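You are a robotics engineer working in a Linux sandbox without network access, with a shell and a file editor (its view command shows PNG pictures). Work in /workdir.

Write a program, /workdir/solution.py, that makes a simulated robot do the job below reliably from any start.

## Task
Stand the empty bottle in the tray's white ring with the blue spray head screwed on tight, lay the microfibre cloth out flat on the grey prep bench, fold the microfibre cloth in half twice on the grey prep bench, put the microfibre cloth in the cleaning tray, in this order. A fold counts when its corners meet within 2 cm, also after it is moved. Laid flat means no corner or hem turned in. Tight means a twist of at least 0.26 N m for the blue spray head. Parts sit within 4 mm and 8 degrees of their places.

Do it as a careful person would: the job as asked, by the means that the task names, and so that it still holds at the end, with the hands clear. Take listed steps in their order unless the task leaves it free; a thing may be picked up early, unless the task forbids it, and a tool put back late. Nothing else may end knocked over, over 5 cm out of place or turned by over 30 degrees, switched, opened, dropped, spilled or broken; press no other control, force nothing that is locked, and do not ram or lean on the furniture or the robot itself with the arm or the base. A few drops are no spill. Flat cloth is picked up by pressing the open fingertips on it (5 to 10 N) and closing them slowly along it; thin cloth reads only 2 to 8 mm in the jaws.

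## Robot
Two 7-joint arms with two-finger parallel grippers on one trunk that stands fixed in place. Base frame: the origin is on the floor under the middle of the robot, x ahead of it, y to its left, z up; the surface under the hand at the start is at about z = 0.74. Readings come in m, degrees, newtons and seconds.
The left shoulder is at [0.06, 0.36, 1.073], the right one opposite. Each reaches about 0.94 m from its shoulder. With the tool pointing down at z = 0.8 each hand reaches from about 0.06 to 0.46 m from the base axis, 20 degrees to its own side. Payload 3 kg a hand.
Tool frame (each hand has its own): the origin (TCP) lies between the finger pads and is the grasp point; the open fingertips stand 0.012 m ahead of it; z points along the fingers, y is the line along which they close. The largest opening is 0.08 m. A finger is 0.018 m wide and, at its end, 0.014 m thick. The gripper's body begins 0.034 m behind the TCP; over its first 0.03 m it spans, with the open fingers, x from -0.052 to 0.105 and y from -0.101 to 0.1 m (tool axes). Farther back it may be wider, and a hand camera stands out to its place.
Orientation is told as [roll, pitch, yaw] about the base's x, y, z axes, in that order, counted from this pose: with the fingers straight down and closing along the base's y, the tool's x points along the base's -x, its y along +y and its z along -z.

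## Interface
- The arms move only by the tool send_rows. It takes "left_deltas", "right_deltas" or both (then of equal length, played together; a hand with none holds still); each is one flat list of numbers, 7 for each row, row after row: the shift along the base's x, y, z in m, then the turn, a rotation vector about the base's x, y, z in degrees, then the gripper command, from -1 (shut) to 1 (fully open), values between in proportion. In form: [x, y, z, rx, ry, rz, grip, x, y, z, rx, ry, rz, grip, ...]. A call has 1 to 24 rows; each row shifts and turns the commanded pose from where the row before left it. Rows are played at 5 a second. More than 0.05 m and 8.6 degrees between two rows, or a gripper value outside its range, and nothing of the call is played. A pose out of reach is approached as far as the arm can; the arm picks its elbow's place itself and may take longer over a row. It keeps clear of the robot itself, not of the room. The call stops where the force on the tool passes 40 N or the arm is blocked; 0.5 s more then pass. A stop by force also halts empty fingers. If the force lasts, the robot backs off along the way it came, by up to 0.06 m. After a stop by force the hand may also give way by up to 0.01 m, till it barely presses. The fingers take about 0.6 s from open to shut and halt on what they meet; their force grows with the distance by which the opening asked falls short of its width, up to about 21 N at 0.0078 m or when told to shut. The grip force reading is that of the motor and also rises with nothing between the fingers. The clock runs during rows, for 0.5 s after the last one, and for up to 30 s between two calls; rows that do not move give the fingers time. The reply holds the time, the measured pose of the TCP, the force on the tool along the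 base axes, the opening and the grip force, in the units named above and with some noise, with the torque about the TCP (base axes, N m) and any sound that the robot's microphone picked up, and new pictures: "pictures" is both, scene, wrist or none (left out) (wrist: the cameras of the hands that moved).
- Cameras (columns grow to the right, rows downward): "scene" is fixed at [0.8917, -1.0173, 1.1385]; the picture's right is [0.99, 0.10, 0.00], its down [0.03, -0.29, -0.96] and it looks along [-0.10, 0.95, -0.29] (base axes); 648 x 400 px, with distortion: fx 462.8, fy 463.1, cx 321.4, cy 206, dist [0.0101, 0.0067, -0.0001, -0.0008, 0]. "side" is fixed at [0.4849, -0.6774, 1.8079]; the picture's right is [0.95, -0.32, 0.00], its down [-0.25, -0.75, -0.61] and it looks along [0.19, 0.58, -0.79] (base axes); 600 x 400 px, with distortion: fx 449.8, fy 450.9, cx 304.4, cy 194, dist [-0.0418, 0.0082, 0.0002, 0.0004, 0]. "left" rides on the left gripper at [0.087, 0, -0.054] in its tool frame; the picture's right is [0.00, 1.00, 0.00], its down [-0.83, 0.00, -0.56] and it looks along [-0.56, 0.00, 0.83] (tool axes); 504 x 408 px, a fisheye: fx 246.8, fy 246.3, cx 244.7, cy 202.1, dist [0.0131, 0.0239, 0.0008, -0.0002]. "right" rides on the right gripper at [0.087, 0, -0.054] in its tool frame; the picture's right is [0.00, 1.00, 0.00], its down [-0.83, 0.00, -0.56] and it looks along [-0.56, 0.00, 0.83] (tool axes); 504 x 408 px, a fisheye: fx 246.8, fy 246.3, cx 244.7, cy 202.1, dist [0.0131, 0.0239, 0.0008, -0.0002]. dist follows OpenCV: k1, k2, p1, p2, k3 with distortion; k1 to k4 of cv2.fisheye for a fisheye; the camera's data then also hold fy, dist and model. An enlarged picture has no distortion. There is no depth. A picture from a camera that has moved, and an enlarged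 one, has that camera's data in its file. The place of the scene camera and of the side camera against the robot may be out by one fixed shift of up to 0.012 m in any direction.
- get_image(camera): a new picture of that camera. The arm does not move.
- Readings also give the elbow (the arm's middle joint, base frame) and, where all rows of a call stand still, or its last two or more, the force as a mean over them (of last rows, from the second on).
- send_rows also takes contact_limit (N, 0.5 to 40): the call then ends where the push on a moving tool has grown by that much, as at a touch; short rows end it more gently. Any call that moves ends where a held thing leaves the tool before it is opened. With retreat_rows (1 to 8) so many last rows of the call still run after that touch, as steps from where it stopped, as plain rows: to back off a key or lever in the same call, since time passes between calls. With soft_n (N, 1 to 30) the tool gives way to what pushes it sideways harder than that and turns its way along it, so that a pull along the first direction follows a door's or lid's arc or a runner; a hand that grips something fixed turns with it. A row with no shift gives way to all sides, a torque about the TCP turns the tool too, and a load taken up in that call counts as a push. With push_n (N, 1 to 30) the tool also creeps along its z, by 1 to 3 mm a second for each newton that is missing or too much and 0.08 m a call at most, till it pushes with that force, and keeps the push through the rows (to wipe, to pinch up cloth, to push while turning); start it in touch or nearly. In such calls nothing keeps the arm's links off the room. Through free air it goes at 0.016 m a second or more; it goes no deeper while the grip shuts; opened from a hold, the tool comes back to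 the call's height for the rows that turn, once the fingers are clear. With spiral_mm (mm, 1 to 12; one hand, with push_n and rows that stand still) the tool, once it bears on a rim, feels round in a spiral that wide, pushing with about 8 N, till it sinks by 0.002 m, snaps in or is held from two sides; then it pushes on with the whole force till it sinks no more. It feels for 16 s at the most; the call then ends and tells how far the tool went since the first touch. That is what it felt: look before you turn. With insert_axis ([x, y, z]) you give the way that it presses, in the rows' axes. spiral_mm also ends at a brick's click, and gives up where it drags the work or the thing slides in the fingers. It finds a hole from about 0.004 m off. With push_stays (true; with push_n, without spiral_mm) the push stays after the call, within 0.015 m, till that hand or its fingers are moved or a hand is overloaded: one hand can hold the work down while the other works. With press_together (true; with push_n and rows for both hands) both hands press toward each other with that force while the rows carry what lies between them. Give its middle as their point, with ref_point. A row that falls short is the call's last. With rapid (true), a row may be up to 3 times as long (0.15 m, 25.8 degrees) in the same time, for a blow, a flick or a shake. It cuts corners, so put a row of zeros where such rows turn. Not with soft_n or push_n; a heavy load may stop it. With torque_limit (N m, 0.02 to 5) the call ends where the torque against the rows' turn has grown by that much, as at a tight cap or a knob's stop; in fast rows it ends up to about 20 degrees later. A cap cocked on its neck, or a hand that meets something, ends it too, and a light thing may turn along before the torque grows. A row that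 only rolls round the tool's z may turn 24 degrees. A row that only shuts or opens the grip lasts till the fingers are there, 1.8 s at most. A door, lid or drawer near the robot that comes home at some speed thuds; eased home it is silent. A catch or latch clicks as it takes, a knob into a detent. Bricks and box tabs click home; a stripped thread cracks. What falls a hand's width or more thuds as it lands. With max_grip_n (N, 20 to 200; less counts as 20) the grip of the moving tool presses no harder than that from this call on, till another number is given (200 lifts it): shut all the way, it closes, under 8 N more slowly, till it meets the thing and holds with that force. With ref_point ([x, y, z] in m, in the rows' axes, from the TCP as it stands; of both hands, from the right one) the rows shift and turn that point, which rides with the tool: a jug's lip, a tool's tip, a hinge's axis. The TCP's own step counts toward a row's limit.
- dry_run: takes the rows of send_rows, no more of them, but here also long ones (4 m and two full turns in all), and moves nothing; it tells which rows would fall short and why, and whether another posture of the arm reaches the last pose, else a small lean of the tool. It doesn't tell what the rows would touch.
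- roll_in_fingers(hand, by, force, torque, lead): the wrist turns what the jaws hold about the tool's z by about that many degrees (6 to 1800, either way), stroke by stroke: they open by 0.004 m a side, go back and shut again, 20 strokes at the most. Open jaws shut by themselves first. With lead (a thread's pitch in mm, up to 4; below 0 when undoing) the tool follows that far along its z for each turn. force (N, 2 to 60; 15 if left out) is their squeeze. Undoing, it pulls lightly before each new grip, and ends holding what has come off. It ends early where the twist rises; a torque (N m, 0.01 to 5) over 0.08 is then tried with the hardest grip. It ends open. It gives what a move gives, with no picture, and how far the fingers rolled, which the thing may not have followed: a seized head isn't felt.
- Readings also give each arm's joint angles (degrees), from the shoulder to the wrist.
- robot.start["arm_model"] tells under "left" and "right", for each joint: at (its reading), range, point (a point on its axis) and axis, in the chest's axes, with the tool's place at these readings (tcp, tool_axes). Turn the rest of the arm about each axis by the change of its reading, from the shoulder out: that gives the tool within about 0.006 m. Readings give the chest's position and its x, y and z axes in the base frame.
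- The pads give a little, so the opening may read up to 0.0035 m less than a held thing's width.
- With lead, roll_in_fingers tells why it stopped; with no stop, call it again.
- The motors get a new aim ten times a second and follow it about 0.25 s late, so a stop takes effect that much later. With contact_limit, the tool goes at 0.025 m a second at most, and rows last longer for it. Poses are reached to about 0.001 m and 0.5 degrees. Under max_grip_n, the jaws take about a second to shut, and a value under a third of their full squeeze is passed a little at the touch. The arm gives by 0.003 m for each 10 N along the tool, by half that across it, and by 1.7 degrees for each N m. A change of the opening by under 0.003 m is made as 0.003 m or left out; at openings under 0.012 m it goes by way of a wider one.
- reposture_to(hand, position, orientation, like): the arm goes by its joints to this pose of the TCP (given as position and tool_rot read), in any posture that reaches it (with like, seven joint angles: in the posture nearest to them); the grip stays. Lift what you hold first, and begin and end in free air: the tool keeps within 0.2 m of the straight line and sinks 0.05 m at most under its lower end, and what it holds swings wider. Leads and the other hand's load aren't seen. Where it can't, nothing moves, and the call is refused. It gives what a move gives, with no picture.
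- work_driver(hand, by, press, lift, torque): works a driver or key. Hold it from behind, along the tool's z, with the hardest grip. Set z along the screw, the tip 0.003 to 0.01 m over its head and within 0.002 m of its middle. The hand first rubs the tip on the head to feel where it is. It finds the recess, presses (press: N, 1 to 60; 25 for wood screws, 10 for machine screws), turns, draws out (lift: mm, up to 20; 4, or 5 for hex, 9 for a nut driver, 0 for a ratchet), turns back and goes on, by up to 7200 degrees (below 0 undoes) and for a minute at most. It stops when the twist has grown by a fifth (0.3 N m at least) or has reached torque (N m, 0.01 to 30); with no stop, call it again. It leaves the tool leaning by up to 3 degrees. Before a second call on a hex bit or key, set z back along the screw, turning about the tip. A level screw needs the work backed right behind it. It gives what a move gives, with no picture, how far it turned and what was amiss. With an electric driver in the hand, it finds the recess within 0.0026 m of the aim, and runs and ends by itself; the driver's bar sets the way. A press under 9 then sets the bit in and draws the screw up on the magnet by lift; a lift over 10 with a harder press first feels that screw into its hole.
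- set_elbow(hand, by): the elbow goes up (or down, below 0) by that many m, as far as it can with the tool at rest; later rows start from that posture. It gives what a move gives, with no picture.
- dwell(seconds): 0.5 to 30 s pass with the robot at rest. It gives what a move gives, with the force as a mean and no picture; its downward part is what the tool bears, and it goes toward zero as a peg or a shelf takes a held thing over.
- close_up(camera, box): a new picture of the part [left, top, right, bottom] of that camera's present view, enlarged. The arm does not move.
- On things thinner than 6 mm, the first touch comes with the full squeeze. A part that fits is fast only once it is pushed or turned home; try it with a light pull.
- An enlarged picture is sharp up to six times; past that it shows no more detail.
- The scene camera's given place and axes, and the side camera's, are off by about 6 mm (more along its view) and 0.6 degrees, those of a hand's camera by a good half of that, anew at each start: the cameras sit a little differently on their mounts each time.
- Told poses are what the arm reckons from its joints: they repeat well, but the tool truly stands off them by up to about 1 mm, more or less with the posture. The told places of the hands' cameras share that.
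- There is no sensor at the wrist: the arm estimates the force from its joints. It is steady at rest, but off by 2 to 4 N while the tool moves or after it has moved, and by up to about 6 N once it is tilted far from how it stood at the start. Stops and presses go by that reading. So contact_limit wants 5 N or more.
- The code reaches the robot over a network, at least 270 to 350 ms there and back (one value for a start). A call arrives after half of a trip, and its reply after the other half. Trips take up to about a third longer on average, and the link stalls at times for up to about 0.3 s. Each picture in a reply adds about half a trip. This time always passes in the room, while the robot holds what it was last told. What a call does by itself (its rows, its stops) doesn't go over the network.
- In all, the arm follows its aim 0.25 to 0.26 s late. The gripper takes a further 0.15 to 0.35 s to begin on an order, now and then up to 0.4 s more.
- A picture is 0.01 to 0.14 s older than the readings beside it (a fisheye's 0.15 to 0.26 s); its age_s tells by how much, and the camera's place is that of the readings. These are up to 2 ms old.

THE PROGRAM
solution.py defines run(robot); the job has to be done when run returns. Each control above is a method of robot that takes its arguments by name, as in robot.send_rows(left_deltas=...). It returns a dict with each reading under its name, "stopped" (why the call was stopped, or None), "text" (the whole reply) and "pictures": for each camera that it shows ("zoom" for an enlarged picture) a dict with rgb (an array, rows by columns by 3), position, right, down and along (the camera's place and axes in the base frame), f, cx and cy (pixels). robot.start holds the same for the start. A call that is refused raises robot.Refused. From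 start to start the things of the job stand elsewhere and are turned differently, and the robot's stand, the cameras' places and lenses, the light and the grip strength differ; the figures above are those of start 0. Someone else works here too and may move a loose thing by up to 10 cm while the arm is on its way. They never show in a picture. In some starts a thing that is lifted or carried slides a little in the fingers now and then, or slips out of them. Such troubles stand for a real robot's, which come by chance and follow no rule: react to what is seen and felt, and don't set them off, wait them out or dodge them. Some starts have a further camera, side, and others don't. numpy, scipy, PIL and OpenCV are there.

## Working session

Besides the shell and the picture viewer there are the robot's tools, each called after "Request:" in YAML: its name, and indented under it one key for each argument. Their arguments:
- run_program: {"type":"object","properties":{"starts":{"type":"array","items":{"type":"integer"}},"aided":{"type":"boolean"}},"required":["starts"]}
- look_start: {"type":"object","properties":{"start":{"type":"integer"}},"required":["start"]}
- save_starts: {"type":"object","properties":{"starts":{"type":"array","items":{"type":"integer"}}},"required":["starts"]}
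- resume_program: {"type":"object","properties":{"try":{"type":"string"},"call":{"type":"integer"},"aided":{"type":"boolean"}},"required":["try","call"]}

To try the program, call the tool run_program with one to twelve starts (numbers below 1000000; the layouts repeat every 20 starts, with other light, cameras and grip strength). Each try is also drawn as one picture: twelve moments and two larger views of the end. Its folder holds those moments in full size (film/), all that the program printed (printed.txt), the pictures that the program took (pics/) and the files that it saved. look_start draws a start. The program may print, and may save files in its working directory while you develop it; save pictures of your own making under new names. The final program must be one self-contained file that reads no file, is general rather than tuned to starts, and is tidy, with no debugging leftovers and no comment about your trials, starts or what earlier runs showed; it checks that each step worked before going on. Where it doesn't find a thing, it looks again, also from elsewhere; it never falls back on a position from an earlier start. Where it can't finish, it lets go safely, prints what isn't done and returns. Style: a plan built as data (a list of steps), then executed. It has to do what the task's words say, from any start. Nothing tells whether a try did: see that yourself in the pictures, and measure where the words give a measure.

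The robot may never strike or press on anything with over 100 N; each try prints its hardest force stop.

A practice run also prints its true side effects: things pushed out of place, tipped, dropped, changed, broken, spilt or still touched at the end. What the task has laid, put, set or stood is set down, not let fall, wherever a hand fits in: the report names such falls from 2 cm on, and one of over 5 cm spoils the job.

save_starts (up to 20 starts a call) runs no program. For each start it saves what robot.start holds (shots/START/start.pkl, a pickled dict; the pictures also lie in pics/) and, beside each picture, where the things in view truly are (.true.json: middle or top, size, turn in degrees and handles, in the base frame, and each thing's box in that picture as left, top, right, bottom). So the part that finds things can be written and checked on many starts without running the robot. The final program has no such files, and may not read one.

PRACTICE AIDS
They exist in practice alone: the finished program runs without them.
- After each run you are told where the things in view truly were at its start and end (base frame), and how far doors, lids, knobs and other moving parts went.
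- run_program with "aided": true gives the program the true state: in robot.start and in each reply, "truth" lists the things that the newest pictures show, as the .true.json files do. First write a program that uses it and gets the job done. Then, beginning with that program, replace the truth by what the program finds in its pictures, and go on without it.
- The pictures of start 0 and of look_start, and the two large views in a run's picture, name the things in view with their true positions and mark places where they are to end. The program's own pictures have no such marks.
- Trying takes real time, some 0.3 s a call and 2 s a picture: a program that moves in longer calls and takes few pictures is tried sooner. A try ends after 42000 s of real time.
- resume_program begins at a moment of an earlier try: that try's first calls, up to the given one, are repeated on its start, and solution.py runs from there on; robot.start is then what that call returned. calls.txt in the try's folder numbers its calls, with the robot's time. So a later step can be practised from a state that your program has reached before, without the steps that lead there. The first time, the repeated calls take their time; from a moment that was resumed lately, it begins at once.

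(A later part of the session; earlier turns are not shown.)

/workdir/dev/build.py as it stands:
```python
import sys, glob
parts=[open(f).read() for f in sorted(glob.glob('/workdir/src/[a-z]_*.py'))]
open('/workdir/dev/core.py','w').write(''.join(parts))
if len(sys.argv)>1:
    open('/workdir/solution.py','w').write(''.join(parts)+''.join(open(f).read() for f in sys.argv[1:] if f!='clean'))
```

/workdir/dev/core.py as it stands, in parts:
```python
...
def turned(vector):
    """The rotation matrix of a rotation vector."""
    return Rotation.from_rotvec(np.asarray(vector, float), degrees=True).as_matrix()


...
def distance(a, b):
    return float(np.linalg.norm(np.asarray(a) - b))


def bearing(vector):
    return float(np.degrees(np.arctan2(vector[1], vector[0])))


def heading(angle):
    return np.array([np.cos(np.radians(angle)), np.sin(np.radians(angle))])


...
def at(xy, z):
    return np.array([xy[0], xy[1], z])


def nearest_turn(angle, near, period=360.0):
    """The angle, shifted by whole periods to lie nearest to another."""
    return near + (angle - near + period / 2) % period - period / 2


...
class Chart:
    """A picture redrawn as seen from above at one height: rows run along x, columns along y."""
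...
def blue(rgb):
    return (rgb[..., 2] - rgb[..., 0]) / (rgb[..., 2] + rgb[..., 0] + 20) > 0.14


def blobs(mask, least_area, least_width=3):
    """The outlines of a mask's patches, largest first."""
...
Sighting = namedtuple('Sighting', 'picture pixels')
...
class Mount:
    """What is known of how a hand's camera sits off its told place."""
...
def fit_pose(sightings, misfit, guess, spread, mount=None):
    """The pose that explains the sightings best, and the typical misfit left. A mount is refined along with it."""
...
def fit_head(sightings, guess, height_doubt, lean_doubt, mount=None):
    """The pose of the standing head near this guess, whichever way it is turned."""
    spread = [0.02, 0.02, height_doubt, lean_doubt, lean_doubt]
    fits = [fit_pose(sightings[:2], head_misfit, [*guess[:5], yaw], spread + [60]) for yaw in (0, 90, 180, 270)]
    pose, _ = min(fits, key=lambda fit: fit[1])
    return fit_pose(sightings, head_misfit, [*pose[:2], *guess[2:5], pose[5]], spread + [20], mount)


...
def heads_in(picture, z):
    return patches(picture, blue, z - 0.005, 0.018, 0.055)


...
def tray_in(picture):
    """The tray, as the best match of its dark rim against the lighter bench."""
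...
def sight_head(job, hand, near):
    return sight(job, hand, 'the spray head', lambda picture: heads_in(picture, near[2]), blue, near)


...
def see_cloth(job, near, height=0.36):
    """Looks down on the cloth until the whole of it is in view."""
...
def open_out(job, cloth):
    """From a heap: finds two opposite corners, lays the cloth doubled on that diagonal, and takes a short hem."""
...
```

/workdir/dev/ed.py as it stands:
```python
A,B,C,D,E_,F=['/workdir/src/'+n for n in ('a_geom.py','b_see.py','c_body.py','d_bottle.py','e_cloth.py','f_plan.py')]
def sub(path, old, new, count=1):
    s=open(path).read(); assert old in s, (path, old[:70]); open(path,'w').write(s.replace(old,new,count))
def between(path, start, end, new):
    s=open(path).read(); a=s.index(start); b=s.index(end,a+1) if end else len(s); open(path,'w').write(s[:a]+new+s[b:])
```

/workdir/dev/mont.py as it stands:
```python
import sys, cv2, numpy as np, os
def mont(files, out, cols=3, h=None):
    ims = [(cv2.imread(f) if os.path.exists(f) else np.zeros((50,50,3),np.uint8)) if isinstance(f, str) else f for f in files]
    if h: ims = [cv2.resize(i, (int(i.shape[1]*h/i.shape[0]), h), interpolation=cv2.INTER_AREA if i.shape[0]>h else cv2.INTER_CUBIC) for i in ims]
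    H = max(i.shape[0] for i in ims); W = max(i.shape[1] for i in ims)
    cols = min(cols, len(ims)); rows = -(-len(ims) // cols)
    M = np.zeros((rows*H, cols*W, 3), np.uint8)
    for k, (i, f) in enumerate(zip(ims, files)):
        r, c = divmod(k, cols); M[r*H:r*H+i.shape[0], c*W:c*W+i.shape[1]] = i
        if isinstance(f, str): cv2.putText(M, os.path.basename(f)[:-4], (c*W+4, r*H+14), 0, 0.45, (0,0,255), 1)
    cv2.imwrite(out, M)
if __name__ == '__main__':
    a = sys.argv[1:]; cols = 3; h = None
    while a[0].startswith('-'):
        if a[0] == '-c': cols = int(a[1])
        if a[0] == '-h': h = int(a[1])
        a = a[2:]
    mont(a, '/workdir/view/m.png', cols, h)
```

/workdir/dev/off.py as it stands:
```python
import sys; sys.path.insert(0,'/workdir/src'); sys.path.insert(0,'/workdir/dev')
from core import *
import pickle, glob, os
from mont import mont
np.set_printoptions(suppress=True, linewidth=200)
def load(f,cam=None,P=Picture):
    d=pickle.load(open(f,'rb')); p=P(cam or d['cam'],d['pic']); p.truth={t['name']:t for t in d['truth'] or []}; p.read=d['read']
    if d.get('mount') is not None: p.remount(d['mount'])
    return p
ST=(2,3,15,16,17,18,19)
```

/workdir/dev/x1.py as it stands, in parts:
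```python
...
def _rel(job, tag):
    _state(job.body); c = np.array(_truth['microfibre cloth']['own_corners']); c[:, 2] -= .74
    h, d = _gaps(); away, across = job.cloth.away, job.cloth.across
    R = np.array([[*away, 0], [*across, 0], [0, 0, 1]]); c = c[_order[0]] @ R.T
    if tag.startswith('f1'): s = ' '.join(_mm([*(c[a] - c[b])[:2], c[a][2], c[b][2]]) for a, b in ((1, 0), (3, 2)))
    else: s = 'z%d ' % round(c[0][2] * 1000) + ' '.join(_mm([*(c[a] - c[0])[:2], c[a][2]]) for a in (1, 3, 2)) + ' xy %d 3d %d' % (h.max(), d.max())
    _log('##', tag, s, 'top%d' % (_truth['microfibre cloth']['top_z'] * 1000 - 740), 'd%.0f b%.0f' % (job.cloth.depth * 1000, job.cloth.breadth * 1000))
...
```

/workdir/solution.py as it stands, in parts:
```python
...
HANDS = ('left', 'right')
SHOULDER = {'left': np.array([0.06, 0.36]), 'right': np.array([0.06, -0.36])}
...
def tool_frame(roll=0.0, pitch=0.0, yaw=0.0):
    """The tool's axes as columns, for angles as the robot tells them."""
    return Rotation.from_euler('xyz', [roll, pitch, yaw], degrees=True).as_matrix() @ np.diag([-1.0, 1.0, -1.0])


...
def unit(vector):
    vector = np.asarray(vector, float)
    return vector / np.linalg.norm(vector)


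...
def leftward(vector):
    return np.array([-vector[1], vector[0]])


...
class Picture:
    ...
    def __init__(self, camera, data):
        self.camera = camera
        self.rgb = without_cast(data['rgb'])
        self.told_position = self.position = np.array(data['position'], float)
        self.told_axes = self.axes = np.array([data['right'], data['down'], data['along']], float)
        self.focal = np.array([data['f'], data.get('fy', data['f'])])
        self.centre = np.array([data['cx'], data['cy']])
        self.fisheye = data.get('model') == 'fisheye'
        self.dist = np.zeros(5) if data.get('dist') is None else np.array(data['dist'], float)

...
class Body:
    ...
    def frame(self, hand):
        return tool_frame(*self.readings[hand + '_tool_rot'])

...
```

```bash
cd /workdir; python - <<'E'
import sys; sys.path.insert(0,'/workdir/dev')
from ed import *
between(B,"def fit_head","def head_front",'''def fit_head(sightings, guess, height_doubt, lean_doubt, mount=None):
    """The pose of the standing head near this guess, whichever way it is turned."""
    fits = [fit_pose([sighting], head_misfit, [*guess[:5], yaw], [0.02, 0.02, max(height_doubt, 0.004), 0, 0, 60])
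            for sighting in sightings for yaw in (0, 90, 180, 270)]
    yaw = min(fits, key=lambda fit: fit[1])[0][5]
    middle = np.mean([pose[:2] for pose, _ in fits if abs(nearest_turn(pose[5] - yaw, 0)) < 15], axis=0)
    return fit_pose(sightings, head_misfit, [*middle, *guess[2:5], yaw], [0.02, 0.02, height_doubt, lean_doubt, lean_doubt, 20], mount)


''')
E
python dev/build.py; cat > /tmp/h.py <<'E'
import sys,time; sys.path.insert(0,'/workdir/dev')
from off import *
for d in sorted(glob.glob('runs/030_start*'))+sorted(glob.glob('runs/026_start*'))+sorted(glob.glob('runs/023_start*')):
    fs=sorted(glob.glob(d+'/*sight_head.pkl'))[:6]
    if len(fs)<6: continue
    S=[]
    for w,c in zip(fs[::2],fs[1::2]):
        W=load(w); P=load(c); o=blobs(blue(P.rgb),2000,11); S.append(Sighting(P,o[0]))
    t=P.truth['steel stand']; head=at(heads_in(W,0.92)[0][0],0.92); t0=time.time()
    m=Mount(); pose,lo=fit_head(S,[*head,0,0],0.001,0,m); print(d[5:],np.round((pose[:2]-t['centre'][:2])*1000,1),round(nearest_turn(pose[5]-P.truth['blue spray head']['yaw']-180,0),1),round(lo*1000,2),np.round(m.error[:3]*1000,1),np.round(m.error[3:],2),round(time.time()-t0,1))
E
python /tmp/h.py; python dev/mont.py -c 2 -h 330 runs/030_start120/043_sight_head.jpg runs/030_start120/044_sight_head.jpg
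```

```text
030_start120 [-0.4  0.2] -0.5 0.26 [-1.5 -1.4 -6.3] [-0.08  0.02  0.05] 1.4
030_start121 [-0.4  0.3] 0.1 0.22 [ 3.1 -2.4 -3.8] [0.21 0.32 0.14] 1.4
030_start122 [ 0.3 -0.5] -0.0 0.26 [-1.6 -2.1 -4.4] [-0.3  -0.18  0.01] 0.9
030_start123 [0.6 0.2] 0.4 0.23 [-0.2  4.3  2.6] [ 0.07 -0.12 -0.02] 0.8
030_start124 [ 1.  -0.7] -0.1 0.16 [-2.   0.4  4. ] [-0.05 -0.01  0.05] 0.7
030_start125 [-0.7  1.2] 0.4 0.2 [3.2 2.5 1.5] [ 0.02 -0.16 -0.11] 0.7
030_start126 [0.1 0.3] -0.7 0.2 [1.9 3.5 0. ] [ 0.07  0.05 -0.06] 0.6
030_start127 [-0.2  1.2] -0.4 0.25 [ 3.1 -1.5  0.9] [0.12 0.09 0.  ] 0.7
030_start128 [-0.6  0.3] 0.1 0.22 [ 1.1  1.1 -1.7] [ 0.22  0.06 -0.03] 1.3
030_start129 [0.2 0.6] -0.5 0.22 [-3.6  1.3  4.7] [-0.03 -0.02  0.08] 1.4
030_start130 [0.1 0.5] -0.4 0.3 [ 1.3 -0.5  3.1] [-0.06 -0.13 -0.09] 1.4
030_start131 [0.4 1.1] -0.3 0.21 [1.3 0.5 5.3] [-0.1   0.17  0.11] 1.4
026_start19 [-0.9 -0.1] -0.0 0.19 [0.9 1.  3. ] [0.21 0.19 0.05] 1.3
026_start2 [ 1.2 -0.5] -0.0 0.2 [-2.2 -1.5  0.8] [0.03 0.05 0.1 ] 1.3
026_start4 [ 0.7 -1.1] -0.4 0.19 [-0.4  1.2 -8.6] [0.08 0.04 0.03] 0.9
026_start8 [-1.   0.2] 0.2 0.23 [ 2.9 -2.9  1.2] [ 0.01 -0.24 -0.22] 1.0
```

View /workdir/view/m.png

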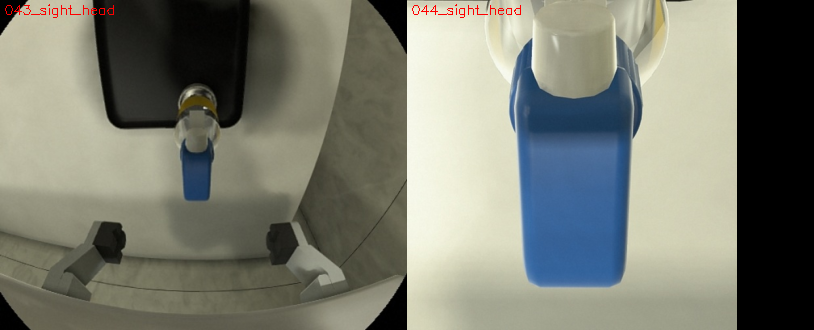

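```bash
cd /workdir; cat > /tmp/h.py <<'E'
import sys,time; sys.path.insert(0,'/workdir/dev')
from off import *
for d in sorted(glob.glob('runs/030_start*')):
    if d[-3:] in('121','129'): continue
    fs=sorted(glob.glob(d+'/*sight_head.pkl'))[6:]; out=[]
    for w,c in zip(fs[::2],fs[1::2]):
        W=load(w); P=load(c); o=blobs(blue(P.rgb),2000,11); t=P.truth['blue spray head']; z=t['centre'][2]+0.076
        pl=min(heads_in(W,z),key=lambda x:distance(x[0][:2],t['centre'][:2]))[0]
        pose,lo=fit_head([Sighting(P,o[0])],[*pl[:2],z,0,0],0.003,0); e=(pose[:2]-t['centre'][:2]+0.0057*heading(t['yaw']+180))*1000
        out.append('%.1f(%d %d %d|%d)'%(lo*1000,*e.round(),round((pose[2]-z)*1000),nearest_turn(pose[5]-t['yaw']-180,0)))
    print(d[-3:],*out)
E
python /tmp/h.py; for s in 122 125; do echo "--- $s"; grep -v PIC runs/030_start$s/log.txt | awk '/== lay/{f=1} f' | cut -c1-250 | sed 's/w79.[0-9]//g; s/w80.[0-9]//g; s/take_tip\///; s/lay_flat\///; s/open_out\///; s/pinch_cloth\///' | grep -v "travel_alone" | head -32; done
```

```text
120 0.2(0 0 0|0) 0.2(1 0 -5|0) 0.4(0 1 -3|1) 2.4(0 1 -3|-1) 0.3(2 0 -5|0) 0.9(-2 0 -1|0) 0.4(1 0 -4|1)
122 0.2(0 -1 0|0) 0.3(2 -2 -5|0) 0.7(1 0 -2|1) 0.3(1 0 -3|-1)
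123 0.2(0 1 -1|0) 0.2(0 0 -4|0) 0.2(0 -1 -5|0) 0.2(0 0 -3|0)
124 0.2(2 0 0|0) 0.2(1 0 -4|0) 0.2(0 -1 -4|0) 0.3(0 -1 -4|0)
125 0.2(-1 1 0|0) 0.2(-1 -1 -4|0) 0.2(-1 -1 -4|0) 0.1(-1 0 -3|0)
126 0.2(0 0 0|-1) 0.2(1 1 -4|0) 0.2(1 0 -5|0) 0.2(0 0 -4|0)
127 0.2(0 1 1|0) 0.2(1 -1 -5|0) 1.0(-1 0 -3|1) 0.3(-1 -1 -3|0)
128 0.2(0 0 0|0) 0.2(1 1 -4|0) 0.2(1 0 -4|0) 0.2(1 0 -4|0)
130 0.2(1 0 0|0) 0.2(1 0 -3|0) 0.2(1 -1 -3|0) 0.2(0 -1 -3|0)
131 0.2(0 1 0|0) 0.2(1 0 -4|0) 0.2(0 -1 -4|0) 0.2(-1 -1 -3|0)
--- 122
== lay
186 find_cloth/search L(420 360 1150) y0  R(480 -99 1150) y0  (486 -37 7) (507 -180 2) (487 -129 64) (608 -43 2) 0.3 top79
   > see_cloth d167 b229 s0.29 gaps(67 77 28 8) corners (487 -40) (435 -108) (638 -103) (517 -260)
   > see_tip (489 -39)
198 close_on_cloth L(430 591 1080) y-30  R(490 -50 757) y5 w43.9 (486 -37 6) (507 -180 2) (489 -126 50) (608 -43 2) 0.3 top77
201 close_on_cloth L(430 591 1080) y-30  R(490 -51 754) y5 w2.5 (491 -50 17) (506 -179 2) (492 -119 42) (610 -44 2) 0.3 top77
205 trail_from_right_hand L(430 591 1080) y-30  R(495 288 1188) y-4 w2.2 (495 287 451) (444 330 135) (562 236 42) (474 270 235) 0.19 top451
210 trail_from_right_hand L(430 591 1080) y-30  R(494 -291 772) y0 w2.2 (496 -291 36) (580 -7 2) (522 56 7) (547 -112 25) 0.49 top36
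214 trail_from_right_hand L(590 -15 1023) y-20  R(495 -291 773) y0 w2.2 (496 -291 36) (580 -7 2) (522 56 7) (547 -112 26) 0.49 top36
224 trail_from_right_hand L(430 591 1080) y-30  R(495 288 1188) y-4 w2.2 (495 287 451) (481 360 136) (524 223 44) (437 317 237) 0.17 top451
228 trail_from_right_hand L(430 591 1080) y-30  R(495 -291 773) y0 w2.2 (496 -291 37) (582 -5 2) (493 65 11) (603 -92 9) 0.51 top37
233 trail_from_right_hand L(590 -15 1023) y-20  R(495 -291 773) y0 w2.2 (496 -291 37) (582 -5 2) (493 65 11) (603 -92 9) 0.51 top37
236 release_cloth L(590 -15 1023) y-20  R(496 -291 883) y0 w30.2 (508 -317 23) (582 -5 2) (493 65 11) (603 -92 9) 0.52 top33
   > see_tip (490 68)
243 close_on_cloth L(430 591 1080) y-30  R(483 57 756) y150 w43.6 (508 -317 23) (583 -6 2) (497 64 10) (603 -92 9) 0.51 top27
247 close_on_cloth L(430 591 1080) y-30  R(483 57 756) y150 w2.9 (498 -302 24) (592 4 2) (490 53 7) (608 -86 9) 0.51 top28
251 trail_from_right_hand L(430 591 1080) y-30  R(495 288 1188) y176 w2.5 (602 255 42) (448 221 226) (504 292 443) (414 209 156) 0.14 top447
256 trail_from_right_hand L(430 591 1080) y-30  R(495 -291 773) y180 w2.5 (473 93 2) (544 -189 10) (503 -291 25) (629 -102 2) 0.56 top31
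260 trail_from_right_hand L(590 -15 1023) y-20  R(495 -291 773) y180 w2.5 (473 93 2) (545 -189 10) (503 -291 25) (629 -102 2) 0.56 top30
   > see_tip (474 90)
266 close_on_cloth L(479 78 757) y20 w43.9 R(495 -291 773) y180 w2.5 (473 92 3) (545 -189 10) (503 -291 25) (629 -102 2) 0.56 top30
274 close_on_cloth L(480 77 754) y20 w6.5 R(495 -291 773) y180 w2.5 (479 78 3) (544 -188 11) (503 -291 25) (628 -97 2) 0.54 top26
278 open_out L(616 337 988) y0 w2.5 R(615 -43 987) y180 w2.5 (615 338 236) (598 94 48) (623 -42 239) (648 202 38) 0.28 top243
281 open_out L(405 338 768) y0 w2.5 R(406 -44 768) y180 w2.5 (405 338 17) (549 103 12) (413 -44 19) (597 211 2) 0.6 top23
284 release_cloth L(406 338 877) y0 w30.2 R(405 -44 768) y180 w2.5 (387 350 13) (549 101 12) (413 -44 19) (597 208 2) 0.61 top21
287 open_out L(573 80 1020) y-45  R(406 -44 768) y180 w2.5 (387 350 13) (549 101 12) (413 -43 19) (597 208 2) 0.61 top21
   > see_tip (549 97)
294 close_on_cloth L(536 99 756) y-97 w44.3 R(405 -43 768) y180 w2.5 (387 350 13) (548 101 12) (413 -43 19) (597 207 2) 0.6 top21
297 close_on_cloth L(536 98 756) y-97 w3.2 R(405 -43 768) y180 w2.5 (399 345 11) (537 101 16) (413 -43 19) (608 197 2) 0.58 top22
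302 open_out L(420 254 998) y-90 w3.2 R(420 62 999) y90 w2.5 (414 369 2) (420 257 258) (419 54 251) (429 237 158) 0.22 top258
303 lay_down L(341 332 1108) y-90 w3.2 R(340 102 1108) y90 w0.0 (333 409 89) (340 334 367) (349 129 338) (352 302 271) 0.16 top367 stopped in row 5 (right hand): the held thing left the tool; the commanded pose is now the measured one
!! Trouble('stopped in row 5 (right hand): the held thing left the tool; the commanded pose is now the measured one')
--- 125
== lay
167 find_cloth/search L(420 360 1150) y0  R(480 -100 1149) y0  (336 -37 7) (357 -180 2) (337 -129 64) (458 -43 2) 0.3 top79
   > see_cloth d167 b228 s0.29 gaps(67 75 29 8) corners (335 -40) (284 -110) (487 -103) (368 -259)
   > see_tip (336 -39)
180 close_on_cloth L(430 486 1080) y-29  R(337 -51 757) y5 w43.7 (336 -37 6) (357 -180 2) (339 -127 48) (458 -43 2) 0.3 top77
184 close_on_cloth L(430 486 1080) y-30  R(337 -52 755) y5 w2.4 (344 -51 19) (356 -179 2) (343 -119 43) (460 -44 2) 0.3 top77
188 trail_from_right_hand L(430 486 1080) y-30  R(380 234 1188) y0 w2.4 (387 233 453) (393 270 148) (367 149 42) (348 232 223) 0.18 top453
192 trail_from_right_hand L(430 486 1080) y-30  R(380 -346 773) y0 w2.4 (386 -347 36) (265 -60 17) (369 4 8) (350 -135 21) 0.45 top49
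196 trail_from_right_hand L(473 -70 1023) y-20  R(380 -346 773) y0 w2.4 (386 -347 37) (265 -60 17) (369 4 8) (350 -135 21) 0.45 top49
206 trail_from_right_hand L(429 486 1080) y-30  R(380 234 1188) y0 w2.4 (387 234 452) (415 253 153) (370 154 44) (346 243 219) 0.17 top452
211 trail_from_right_hand L(429 486 1080) y-30  R(380 -344 773) y0 w2.4 (387 -345 37) (175 -122 -7) (359 46 11) (302 -146 6) 0.73 top37
215 trail_from_right_hand L(473 -70 1023) y-20  R(380 -344 773) y0 w2.4 (387 -345 37) (175 -122 -7) (359 46 11) (302 -146 6) 0.73 top37
   > see_tip (361 44)
221 close_on_cloth L(360 32 757) y-2 w43.9 R(381 -344 773) y0 w2.4 (387 -345 37) (175 -122 -7) (359 46 11) (302 -146 6) 0.73 top37
225 close_on_cloth L(360 31 754) y-2 w2.4 R(380 -344 773) y0 w2.4 (387 -345 37) (178 -108 0) (362 31 16) (306 -142 5) 0.7 top37
229 open_out L(550 157 988) y0 w2.4 R(550 -223 988) y0 w2.4 (556 -224 252) (475 21 70) (552 157 250) (508 -18 201) 0.38 top252
232 open_out L(340 157 768) y0 w2.4 R(340 -224 767) y0 w2.4 (347 -224 31) (471 12 2) (342 157 30) (286 -18 2) 0.43 top36
235 release_cloth L(340 157 878) y0 w30.5 R(340 -224 768) y0 w2.4 (347 -224 31) (470 4 2) (340 169 14) (284 -27 2) 0.44 top33
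238 open_out L(507 -101 1020) y-44  R(339 -223 768) y0 w2.4 (347 -224 32) (470 4 2) (340 169 14) (284 -27 2) 0.44 top33
   > see_tip (466 3)
244 close_on_cloth L(454 4 756) y-88 w43.9 R(340 -224 768) y0 w2.4 (347 -224 32) (471 3 2) (340 169 14) (283 -27 2) 0.44 top32
248 close_on_cloth L(454 3 756) y-88 w3.6 R(340 -224 768) y0 w2.4 (347 -224 32) (455 3 2) (363 170 13) (301 -23 2) 0.43 top34
251 open_out L(384 76 998) y-90 w3.6 R(385 -124 999) y90 w2.4 (385 -117 264) (385 76 244) (316 136 48) (389 -161 28) 0.19 top264
253 lay_down L(304 150 1108) y-89 w3.6 R(305 -78 1108) y89 w2.4 (305 -71 373) (304 151 354) (285 227 152) (320 -95 136) 0.2 top373
253 lay_down L(304 150 1108) y-89 w3.6 R(305 -78 1108) y89 w2.4 (305 -71 373) (304 151 354) (285 227 152) (320 -95 136) 0.2 top373
!! Trouble('a hand would strike the stand or the bottle')
256 let_go L(304 150 778) y-90 w3.6 R(304 -77 778) y89 w2.4 (305 -71 42) (304 151 24) (296 227 2) (297 -106 3) 0.34 top53
260 let_go L(304 150 778) y-89 w3.6 R(303 -77 998) y90 w50.4 (298 -116 47) (304 151 24) (296 227 2) (297 -106 3) 0.35 top51
264 let_go L(302 151 998) y-90 w49.9 R(303 -77 998) y90 w50.4 (298 -116 47) (351 188 23) (297 227 2) (297 -106 3) 0.35 top51
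== lay
!! Trouble('a pose is out of reach')
276 let_go L(337 -97 1031) y-90  R(410 -362 1080) y29  (298 -116 47) (351 188 23) (297 227 2) (297 -106 3) 0.35 top51
```

```bash
cd /workdir; cl(){ cut -c1-330 | sed 's/w79.[0-9]//g; s/w80.[0-9]//g; s/take_tip\///; s/lay_flat\///; s/open_out\///; s/pinch_cloth\///; s/; the commanded pose.*//; s/approached as far as the arm can//'; }; for s in 120 123 124 125 126 128 130; do echo "--- $s"; grep -v PIC runs/030_start$s/log.txt | awk '/== lay/{f=1} f' | grep -B1 -E '^!! .*(reach|limit|blocked|no corner)' | grep -v '^--' | grep -v '^!! .*\(reach\|limit\|blocked\)' | cl; done
```

```text
--- 120
626 close_on_cloth L(448 1 755) y-2 w44.3 R(449 -378 773) y0 w2.5 (452 15 2) (468 -230 2) (447 -378 41) (448 -80 7) 0.64 top41 stops so far: 1, the hardest at 40 N stopped in row 7 (left hand): the force on the tool passed its limit at 40 N (the readings are from after the stop)
710 open_out L(528 5 1019) y-44  R(360 -117 768) y0 w3.6 (361 -116 17) (523 150 2) (303 271 -11) (491 33 3) 0.6 top26 stops so far: 1, the hardest at 40 N
!! Trouble('no corner of the cloth can be taken')
--- 123
## f1 v1 (-335 -7 9 6) (-333 0 2 5) top9 d336 b254
## f1 v2 (-335 -7 9 6) (-333 0 2 5) top9 d336 b255
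--- 124
## f1 v2 (-334 -2 2 7) (-335 4 7 4) top11 d337 b256
--- 125
274 see_cloth/travel_alone L(337 -97 1031) y-90  R(410 -362 1080) y29  (298 -116 47) (351 188 23) (297 227 2) (297 -106 3) 0.35 top51 left hand out of reach, : row 1 (row 1: the arm would meet the other arm; short by 0.026 m and 0.0 degrees)
506 open_out L(508 -101 1021) y-44  R(340 -225 768) y0 w3.4 (531 -95 2) (337 165 2) (464 13 4) (342 -225 17) 0.62 top30
!! Trouble('no corner of the cloth can be taken')
519 see_cloth/travel_alone L(455 -110 1024) y-61  R(372 -275 1079) y11  (531 -95 2) (337 165 2) (464 13 4) (331 -242 16) 0.62 top22 left hand out of reach, : row 7 (row 7: the arm would meet the other arm; short by 0.02 m and 6.0 degrees) stops so far: 1, the hardest at 51 N stopped in r
--- 126
554 travel_alone L(449 -72 1018) y-40  R(379 -362 773) y0 w2.4 (376 -362 37) (517 -99 2) (314 13 8) (486 -178 2) 0.56 top37 left hand out of reach, : row 2 (row 2: the arm would meet the other arm; short by 0.021 m and 13.0 degrees)
910 close_on_cloth L(382 320 754) y-95 w44.0 R(363 89 756) y85 w44.0 (681 41 3) (350 76 10) (369 331 2) (700 287 2) 1.0 top10 stops so far: 1, the hardest at 51 N stopped in row 7 (left hand): the force on the tool passed its limit at 51 N (the readings are from after the stop)
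--- 128
268 open_out L(500 15 1020) y-45  R(332 -109 767) y0 w2.2 (291 291 6) (474 20 9) (335 -109 29) (429 152 2) 0.54 top29
!! Trouble('no corner of the cloth can be taken')
## f1 v1 (-334 -7 2 3) (-333 2 2 13) top13 d336 b255
599 close_on_cloth L(370 12 754) y-6 w43.7 R(379 -368 773) y0 w2.8 (174 -132 -13) (375 -369 44) (569 -249 2) (375 24 2) 0.99 top44 stops so far: 2, the hardest at 52 N stopped in row 7 (left hand): the force on the tool passed its limit at 52 N (the readings are from after the stop)
667 open_out L(501 15 1022) y-44  R(332 -108 768) y0 w3.6 (471 14 2) (310 270 10) (518 131 12) (333 -107 16) 0.59 top26 stops so far: 2, the hardest at 52 N
!! Trouble('no corner of the cloth can be taken')
1117 close_on_cloth L(401 7 754) y0 w43.7 R(379 -369 772) y0 w3.4 (304 -218 2) (406 20 2) (378 -182 2) (380 -368 31) 0.76 top31 stops so far: 3, the hardest at 52 N stopped in row 7 (left hand): the force on the tool passed its limit at 42 N (the readings are from after the stop)
1161 travel_alone L(369 -21 1022) y-5  R(379 -368 773) y0 w3.4 (401 -79 5) (378 -368 21) (563 -226 2) (333 19 2) 0.71 top33 left hand out of reach, : row 2 (row 2: the arm would meet the other arm; short by 0.041 m and 4.0 degrees) stops so far: 3, the hardest at 52 N
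1225 open_out L(500 14 1019) y-45  R(332 -109 768) y0 w3.4 (468 33 8) (309 279 2) (516 140 11) (332 -108 16) 0.59 top26 stops so far: 3, the hardest at 52 N
!! Trouble('no corner of the cloth can be taken')
--- 130
389 close_on_cloth L(516 360 758) y55 w43.7 R(392 180 759) y56 w44.1 (634 -17 15) (372 173 12) (512 373 10) (536 195 16) 0.76 top32 stops so far: 1, the hardest at 44 N stopped in row 7 (left hand): the force on the tool passed its limit at 44 N (the readings are from after the stop)
```

```bash
cd /workdir; cat > /tmp/t.py <<'E'
import sys,time; sys.path.insert(0,'/workdir/dev')
from off import *
for d in sorted(glob.glob('runs/030_start*')):
    out=[]; T=[t for f in sorted(glob.glob(d+'/0[01]*.pkl')) for t in pickle.load(open(f,'rb'))['truth'] if t['name']=='cleaning tray'][0]
    for f in sorted(glob.glob(d+'/00[1-5]*.pkl')):
        P=load(f)
        if P.camera=='left' and P.fisheye:
            t=tray_in(P); out.append(None if t is None else (*np.round((t.middle-T['centre'][:2])*1000).astype(int).tolist(),round(bearing(t.along))))
    print(d[-3:],T['centre'],*out)
E
python /tmp/t.py;  python dev/mont.py -c 4 -h 300 $(python - <<'E'
import glob,pickle
for s in (125,130):
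    print(*[f[:-3]+'jpg' for f in sorted(glob.glob('/workdir/runs/030_start%d/00[1-5]*.pkl'%s)) if (d:=pickle.load(open(f,'rb')))['cam']=='left' and d['pic'].get('model')=='fisheye'])
E
)
```

```text
120 [0.525, 0.46, 0.753] (1, -1, 0) (4, -1, 0)
121 [0.525, 0.46, 0.753] (-5, -4, 0) (7, -4, 3)
122 [0.575, 0.51, 0.753] (2, -6, 0) (2, -3, 0)
123 [0.525, 0.51, 0.753] (-5, -3, -3) (-5, -3, 3)
124 [0.475, 0.46, 0.753] (-9, -4, 0) (-3, 5, 0)
125 [0.425, 0.51, 0.753] (-7, -3, 0) (-4, 3, 0)
126 [0.425, 0.46, 0.753] (-13, 5, 0) (-1, 11, 0)
127 [0.525, 0.56, 0.753] (-5, -5, -3) (1, 1, 0)
128 [0.425, 0.46, 0.753] (-4, -7, -3) (2, -1, 3)
129 [0.425, 0.41, 0.753] (-1, -5, 0) (5, -2, 3)
130 [0.475, 0.41, 0.753] (-3, -5, 0) (0, -2, 0)
131 [0.425, 0.41, 0.753] (-7, 1, 0) (-1, 7, 0)
```

View /workdir/view/m.png

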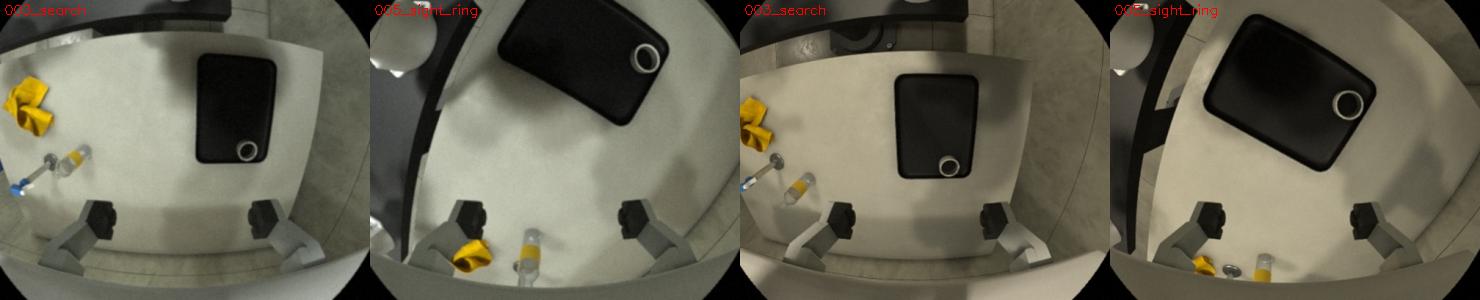

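```bash
cd /workdir; cl(){ cut -c1-400 | sed 's/w79.[0-9]//g; s/w80.[0-9]//g; s/take_tip\///; s/lay_flat\///; s/open_out\///; s/pinch_cloth\///; s/; the commanded pose.*//; s/approached as far as the arm can//; s/ (\([-0-9 ]*\)) (\([-0-9 ]*\)) (\([-0-9 ]*\)) (\([-0-9 ]*\)) [0-9.]* top[0-9]*//'; }; grep -v PIC runs/030_start123/log.txt | awk '$1>=505 && $1<=533 || /^##/' | tail -12 | cl; echo; grep -v PIC runs/030_start128/log.txt | awk '$1>=424 && $1<=437' | cl; echo;  grep -v PIC runs/030_start126/log.txt | awk '$1>=540 && $1<=555' | cl; echo; grep -v PIC runs/030_start125/log.txt | awk '$1>=264 && $1<=275 || $1>=505 && $1<=520' | cl; python - <<'E'
import pickle,glob
for s,k in ((126,553),(123,528)):
    for f in sorted(glob.glob('/workdir/runs/030_start%d/*.pkl'%s)):
        r=pickle.load(open(f,'rb'))['read']
        if k-12<r['time']<k+6: print(s,r['time'],{x:r[x] for x in r if 'joint' in x or 'elbow' in x})
E
```

```text
508 open_out L(384 256 998) y-90 w2.2 R(385 55 999) y89 w2.2
510 lay_down L(305 329 1108) y-91 w2.2 R(304 101 1108) y89 w2.2
514 lay_down L(665 329 766) y-90 w2.2 R(664 100 767) y89 w2.2
517 lay_down/release_cloth L(664 330 876) y-90 w25.3 R(665 101 877) y90 w25.3
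522 see_cloth/travel_alone L(522 148 1021) y-90  R(430 -360 1079) y29 
## flat t521 0.99
528 travel_alone L(369 287 887) y-90  R(364 128 868) y90  left hand out of reach, : row 16 (row 16: the arm would meet the robot's body; short by 0.02 m and 0.0 degrees)
530 travel_alone L(344 291 870) y-89  R(354 109 871) y90 
532 close_on_cloth L(365 289 822) y-89 w40.0 R(366 125 798) y90 w40.0 left hand out of reach, : row 3 (row 3: the arm would meet the other arm; short by 0.024 m and 0.0 degrees)
## f1 v1 (-335 -7 9 6) (-333 0 2 5) top9 d336 b254
## flat t545 0.99
## f1 v2 (-335 -7 9 6) (-333 0 2 5) top9 d336 b255

425 see_cloth/travel_alone L(523 100 1020) y-89  R(429 -361 1079) y30 
433 travel_alone L(358 226 867) y-87  R(364 65 869) y92 
436 close_on_cloth L(358 228 826) y-87 w39.8 R(362 59 830) y92 w39.8 stops so far: 1 stopped in row 3 (left hand): the arm was blocked (arm near the robot's body)

540 trail_from_right_hand L(428 546 1075) y-29  R(380 218 1188) y0 w2.4
545 trail_from_right_hand L(428 546 1075) y-29  R(379 -363 774) y0 w2.4
549 trail_from_right_hand L(471 -85 1018) y-19  R(379 -362 773) y0 w2.4
551 travel_alone L(449 -72 1018) y-39  R(379 -362 773) y0 w2.4 left hand out of reach, : row 3 (row 3: the arm would meet the other arm; short by 0.011 m and 8.0 degrees)
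552 travel_alone L(449 -72 1018) y-40  R(379 -362 773) y0 w2.4 left hand out of reach, : row 2 (row 2: the arm would meet the other arm; short by 0.019 m and 13.0 degrees)
554 travel_alone L(449 -72 1018) y-40  R(379 -362 773) y0 w2.4 left hand out of reach, : row 2 (row 2: the arm would meet the other arm; short by 0.021 m and 13.0 degrees)
555 let_go L(449 -72 1018) y-40  R(379 -362 773) y0 w2.4

264 let_go L(302 151 998) y-90 w49.9 R(303 -77 998) y90 w50.4
268 see_cloth/travel_alone L(337 -56 1021) y-90  R(411 -317 1078) y38  left hand out of reach, : row 8 (row 8: the arm would meet the other arm; short by 0.02 m and 1.0 degrees)
270 see_cloth/travel_alone L(337 -96 1023) y-90  R(410 -362 1080) y29 
272 see_cloth/travel_alone L(337 -96 1031) y-90  R(410 -362 1080) y29  left hand out of reach, : row 1 (row 1: the arm would meet the other arm; short by 0.021 m and 0.0 degrees)
273 see_cloth/travel_alone L(337 -97 1031) y-90  R(410 -362 1080) y29  left hand out of reach, : row 1 (row 1: the arm would meet the other arm; short by 0.026 m and 0.0 degrees)
274 see_cloth/travel_alone L(337 -97 1031) y-90  R(410 -362 1080) y29  left hand out of reach, : row 1 (row 1: the arm would meet the other arm; short by 0.026 m and 0.0 degrees)
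506 open_out L(508 -101 1021) y-44  R(340 -225 768) y0 w3.4
508 let_go L(508 -101 1021) y-44  R(340 -225 766) y0 w3.4
512 let_go L(508 -101 1021) y-44  R(340 -225 927) y0 w49.9 right hand out of reach, : row 11 (row 11: the arm would meet the other arm; short by 0.013 m and 0.0 degrees)
514 let_go L(508 -101 1021) y-44  R(340 -225 927) y0 w49.9
519 see_cloth/travel_alone L(455 -110 1024) y-61  R(372 -275 1079) y11  left hand out of reach, : row 7 (row 7: the arm would meet the other arm; short by 0.02 m and 6.0 degrees) stops so far: 1, the hardest at 51 N stopped in row 7 (right hand): the force on the tool passed its limit at 51 N (the
126 549.1 {'left_joint angles': [67.9, 24.2, -27.0, 93.9, 16.7, 81.0, 16.5], 'left_elbow': [0.1689, 0.192, 1.331], 'right_joint angles': [-85.9, -61.1, 108.6, 156.0, 87.5, 60.3, -54.8], 'right_elbow': [0.1171, -0.066, 1.2029], "left joints allow a turn about the tool's z of": [230.0, -110.0], "right joints allow a turn about the tool's z of": [170.0, -150.0]}
123 521.7 {'left_joint angles': [128.6, -45.7, -84.6, 119.6, -55.5, 89.0, -24.9], 'left_elbow': [0.2618, 0.4809, 1.2991], 'right_joint angles': [-60.8, -53.5, 50.9, 145.7, 39.3, 78.4, -64.1], 'right_elbow': [0.0071, -0.1342, 1.3028], "left joints allow a turn about the tool's z of": [190.0, -160.0], "right joints allow a turn about the tool's z of": [200.0, -230.0]}
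123 529.6 {'left_joint angles': [59.0, -30.0, -62.5, 173.0, -57.8, 31.6, -37.7], 'left_elbow': [0.0581, 0.5049, 1.3659], 'right_joint angles': [-49.6, -60.6, 103.1, 122.1, 69.0, 62.0, -73.3], 'right_elbow': [-0.0629, -0.0909, 1.212], "left joints allow a turn about the tool's z of": [0.0, -160.0], "right joints allow a turn about the tool's z of": [190.0, -170.0]}
123 529.6 {'left_joint angles': [59.0, -30.0, -62.5, 173.0, -57.8, 31.6, -37.7], 'left_elbow': [0.0581, 0.5049, 1.3659], 'right_joint angles': [-49.6, -60.6, 103.1, 122.1, 69.0, 62.0, -73.3], 'right_elbow': [-0.0629, -0.0909, 1.212], "left joints allow a turn about the tool's z of": [0.0, -160.0], "right joints allow a turn about the tool's z of": [190.0, -170.0]}
```

```bash
cd /workdir; cat > /tmp/el.py <<'E'
import sys; sys.path.insert(0,'/workdir/dev')
from off import *
for s in sys.argv[1:]:
    out=[];last=-9
    for f in sorted(glob.glob('runs/%s/[0-9]*.pkl'%s)):
        r=pickle.load(open(f,'rb'))['read']
        if r['time']-last<4 or r['time']>400: continue
        last=r['time']; o=[]
        for h in HANDS:
            w=np.array(r[h+'_position'])-0.21*tool_frame(*r[h+'_tool_rot'])[:,2]; d=unit(w[:2]-SHOULDER[h]); e=np.array(r[h+'_elbow'])
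            o.append(round(100*(e[:2]-SHOULDER[h])@leftward(d)))
        out.append('%d%s:%d,%d'%(r['time'],os.path.basename(f)[4:-4].replace('sight_','s').replace('see_','')[:5],*o))
    print(s,*out)
E
python /tmp/el.py 030_start123 030_start126 030_start128; grep -rn "set_elbow\|reposture" runs/*/solution.py dev/*.py | cut -c1-150 | head -5
```

```text
030_start123 2searc:1,1 7sring:0,1 16sring:-4,1 20sring:-6,1 25searc:9,1 30shead:18,-2 36shead:18,-8 40shead:18,-4 49bottl:-8,-4 55bottl:-7,-4 64shead:-7,-4 69head_:-7,-5 74head_:-7,-4 147shead:-7,0 151shead:-5,0 161sring:-9,0 175shead:-8,0 180searc:12,2 186cloth:22,-1 190tip:22,-3 211trail:-7,-3 231trail:-7,-5 259open_:-9,-10 288cloth:0,13 294tip:5,14 319tip:21,13 330cloth:16,17 346cloth:19,17 363tip:19,17 372cloth:19,17 384cloth:18,17 392cloth:18,17
030_start126 2searc:2,1 8sring:3,1 12sring:3,1 17sring:-4,1 21sring:0,1 26searc:10,1 31shead:19,-1 36shead:19,-3 49bottl:-9,-2 55bottl:-9,-2 62shead:-8,-2 68head_:-8,-2 72head_:-8,-1 148shead:-4,-2 162sring:2,-2 173shead:3,-2 177searc:9,2 183cloth:18,3 211trail:-3,-3 234open_:-4,-7 264cloth:-1,9 269tip:3,-10 286tip:-6,-10 296cloth:-6,9 313tip:-12,9 322cloth:-7,9 333cloth:-7,9 342cloth:-7,9 351tip:19,-11 376trail:-3,-4 395trail:-4,-14
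030_start128 2searc:0,1 7sring:1,1 16sring:-2,1 20sring:0,1 25searc:6,1 29shead:13,0 35shead:13,-1 47bottl:-5,-1 53bottl:-5,-1 60shead:-4,-1 65head_:-4,-1 70head_:-4,-1 138shead:-1,0 152sring:1,0 163shead:1,0 167searc:5,2 173cloth:12,3 197trail:0,-4 216trail:0,-7 224tip:12,13 244trail:0,-8 267open_:-1,13 278cloth:0,6 287tip:12,-10 312trail:-1,-6 333trail:-1,-9 342tip:12,28 362trail:-1,27 368tip:11,27 392open_:8,29
```

```bash
cd /workdir; python - <<'E'
import glob,sys,cv2
sys.path.insert(0,'dev')
from off import *
ims=[]
for s in (120,122,123,124,126,127,128,131,125,130):
    for f in sorted(glob.glob('runs/030_start%d/*open_out.pkl'%s))[:2 if s in(128,120) else 1]:
        P=load(f); h=np.array(P.read['right_position'][:2]); c=Chart(P,h+[-0.08,-0.05],h+[0.27,0.45],0.745,0.0013); im=np.clip(c.rgb,0,255).astype(np.uint8)[:,:,::-1].copy()
        for k,p in enumerate(P.truth['microfibre cloth']['own_corners']):
            u=(np.array(p[:2])-c.low)/c.cell; cv2.putText(im,str(k),(int(u[1])-4,int(u[0])+5),0,0.5,(255,0,0),2)
        cv2.putText(im,'%d t%d'%(s,P.read['time']),(3,14),0,0.5,(0,0,255),1); ims.append(im)
mont(ims,'view/m.png',4)
E
```

```text
(no output)
```

View /workdir/view/m.png

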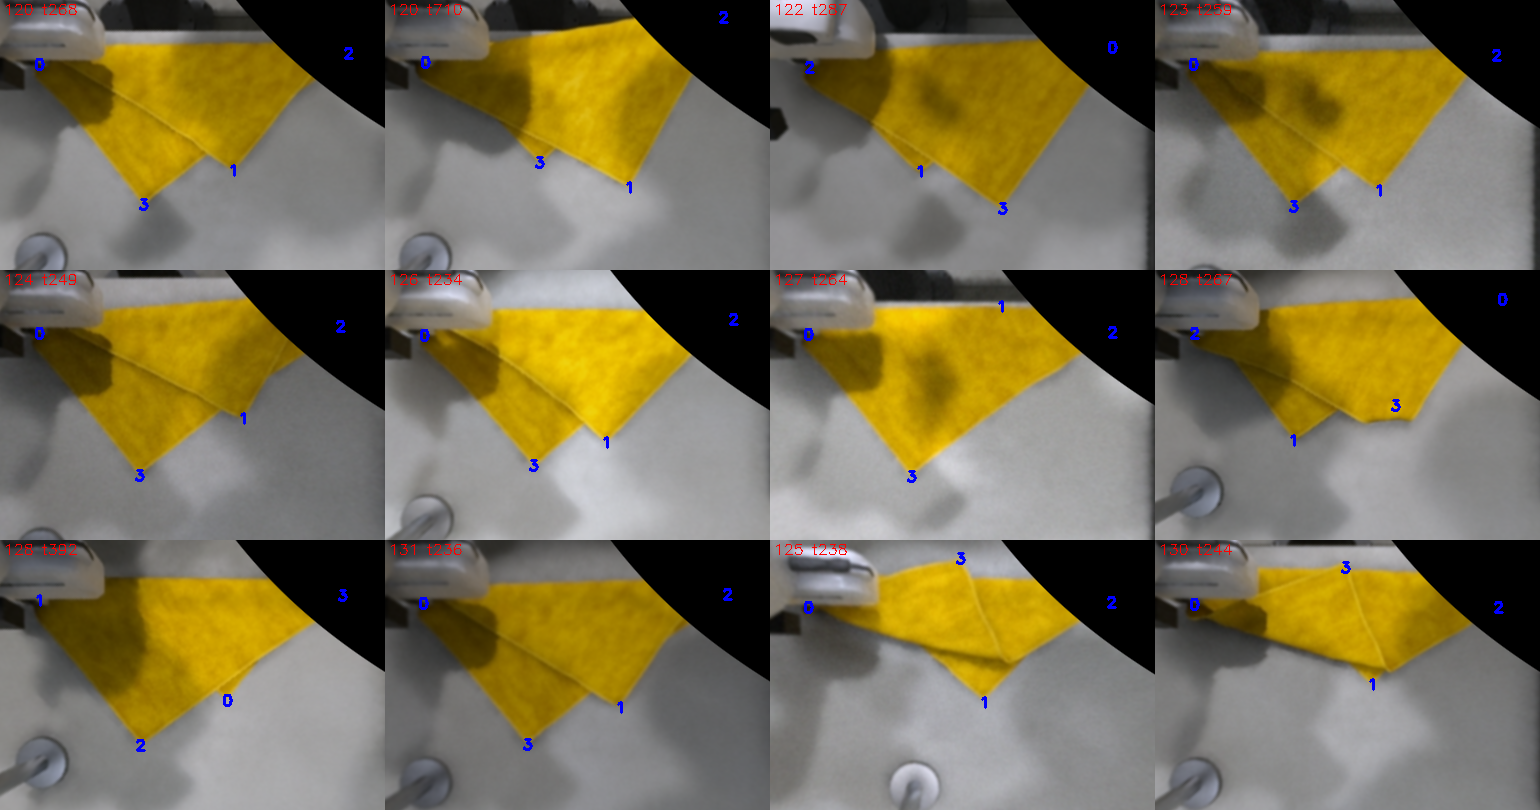

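```bash
cd /workdir; for s in 120 123 124 126 127 128 131; do echo -n "$s: "; grep -A3 -E "fold_again.*" runs/030_start$s/log.txt | grep -E "^[0-9]+ (fold_again|pinch_cloth/close_on_cloth|fold_again/)" | awk '{for(i=1;i<=NF;i++) if($i~/^w/){printf "%s:%s ", $1,$i;break}}'; echo; done;  grep -v PIC runs/030_start124/log.txt | tail -11 | cut -c1-190; python - <<'E'
import glob,sys,cv2
sys.path.insert(0,'dev')
from mont import mont
fs=[]
for s in (120,124,127):
    f=sorted(glob.glob('runs/030_start%d/[0-9]*_.jpg'%s)); fs.append(f[1])
for s in (124,126,131):
    f=sorted(glob.glob('runs/030_start%d/[0-9]*see_cloth.jpg'%s)); im=cv2.imread(f[-1]); fs.append(im[0:300,100:400])
mont(fs,'view/m.png',3,380)
E
```

```text
120: 352:w7.9 354:w7.9 357:w45.0 
123: 364:w7.5 366:w7.5 369:w44.4 
124: 317:w7.5 320:w7.6 323:w44.5 573:w7.9 576:w7.9 579:w45.0 
126: 314:w4.9 316:w4.9 319:w44.8 748:w3.5 751:w3.8 754:w44.6 1004:w4.3 1007:w4.3 1009:w44.8 
127: 351:w5.1 354:w5.1 357:w44.9 
128: 498:w7.6 500:w7.6 503:w44.8 823:w8.1 826:w8.1 829:w45.1 
131: 338:w7.7 341:w7.7 343:w44.8 882:w7.9 885:w8.0 889:w45.0 
612 pinch_cloth/travel_alone L(597 187 867) y0 w79.8 R(430 -360 1078) y30 w80.0 (682 69 2) (670 69 2) (676 82 16) (682 67 17) 0.28 top44
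   > see_tip (516 192)
615 pinch_cloth/close_on_cloth L(598 182 762) y0 w59.8 R(430 -360 1078) y30 w80.0 (682 69 2) (671 70 2) (676 83 18) (682 68 19) 0.28 top35
619 pinch_cloth/close_on_cloth L(599 181 764) y0 w16.6 R(430 -360 1078) y30 w80.0 (682 87 2) (671 88 2) (676 102 19) (682 86 19) 0.23 top48
623 stow_cloth L(446 516 770) y0 w14.9 R(430 -360 1078) y30 w80.0 (514 419 30) (504 414 19) (510 444 51) (514 426 51) 0.21 top55
627 stow_cloth/release_cloth L(446 515 878) y0 w39.8 R(430 -361 1078) y30 w80.0 (518 411 12) (507 408 5) (513 427 40) (516 407 31) 0.25 top56
630 see_cloth/travel_alone L(446 398 989) y-89 w79.8 R(430 -360 1078) y30 w80.0 (518 411 12) (507 408 5) (513 426 40) (516 407 31) 0.25 top57
   > see_cloth d186 b139 s0.28 gaps(13 9 15 7) corners (370 558) (350 431) (534 531) (519 405)
## tray z5 (10 4 12) (9 0 31) (3 19 40) xy 19 3d 39 top57 d186 b139
== take the hands clear
634 withdraw/travel_alone L(429 561 1075) y-30 w79.8 R(430 -360 1078) y30 w80.0 (518 411 12) (507 408 5) (513 426 40) (516 407 31) 0.25 top57
```

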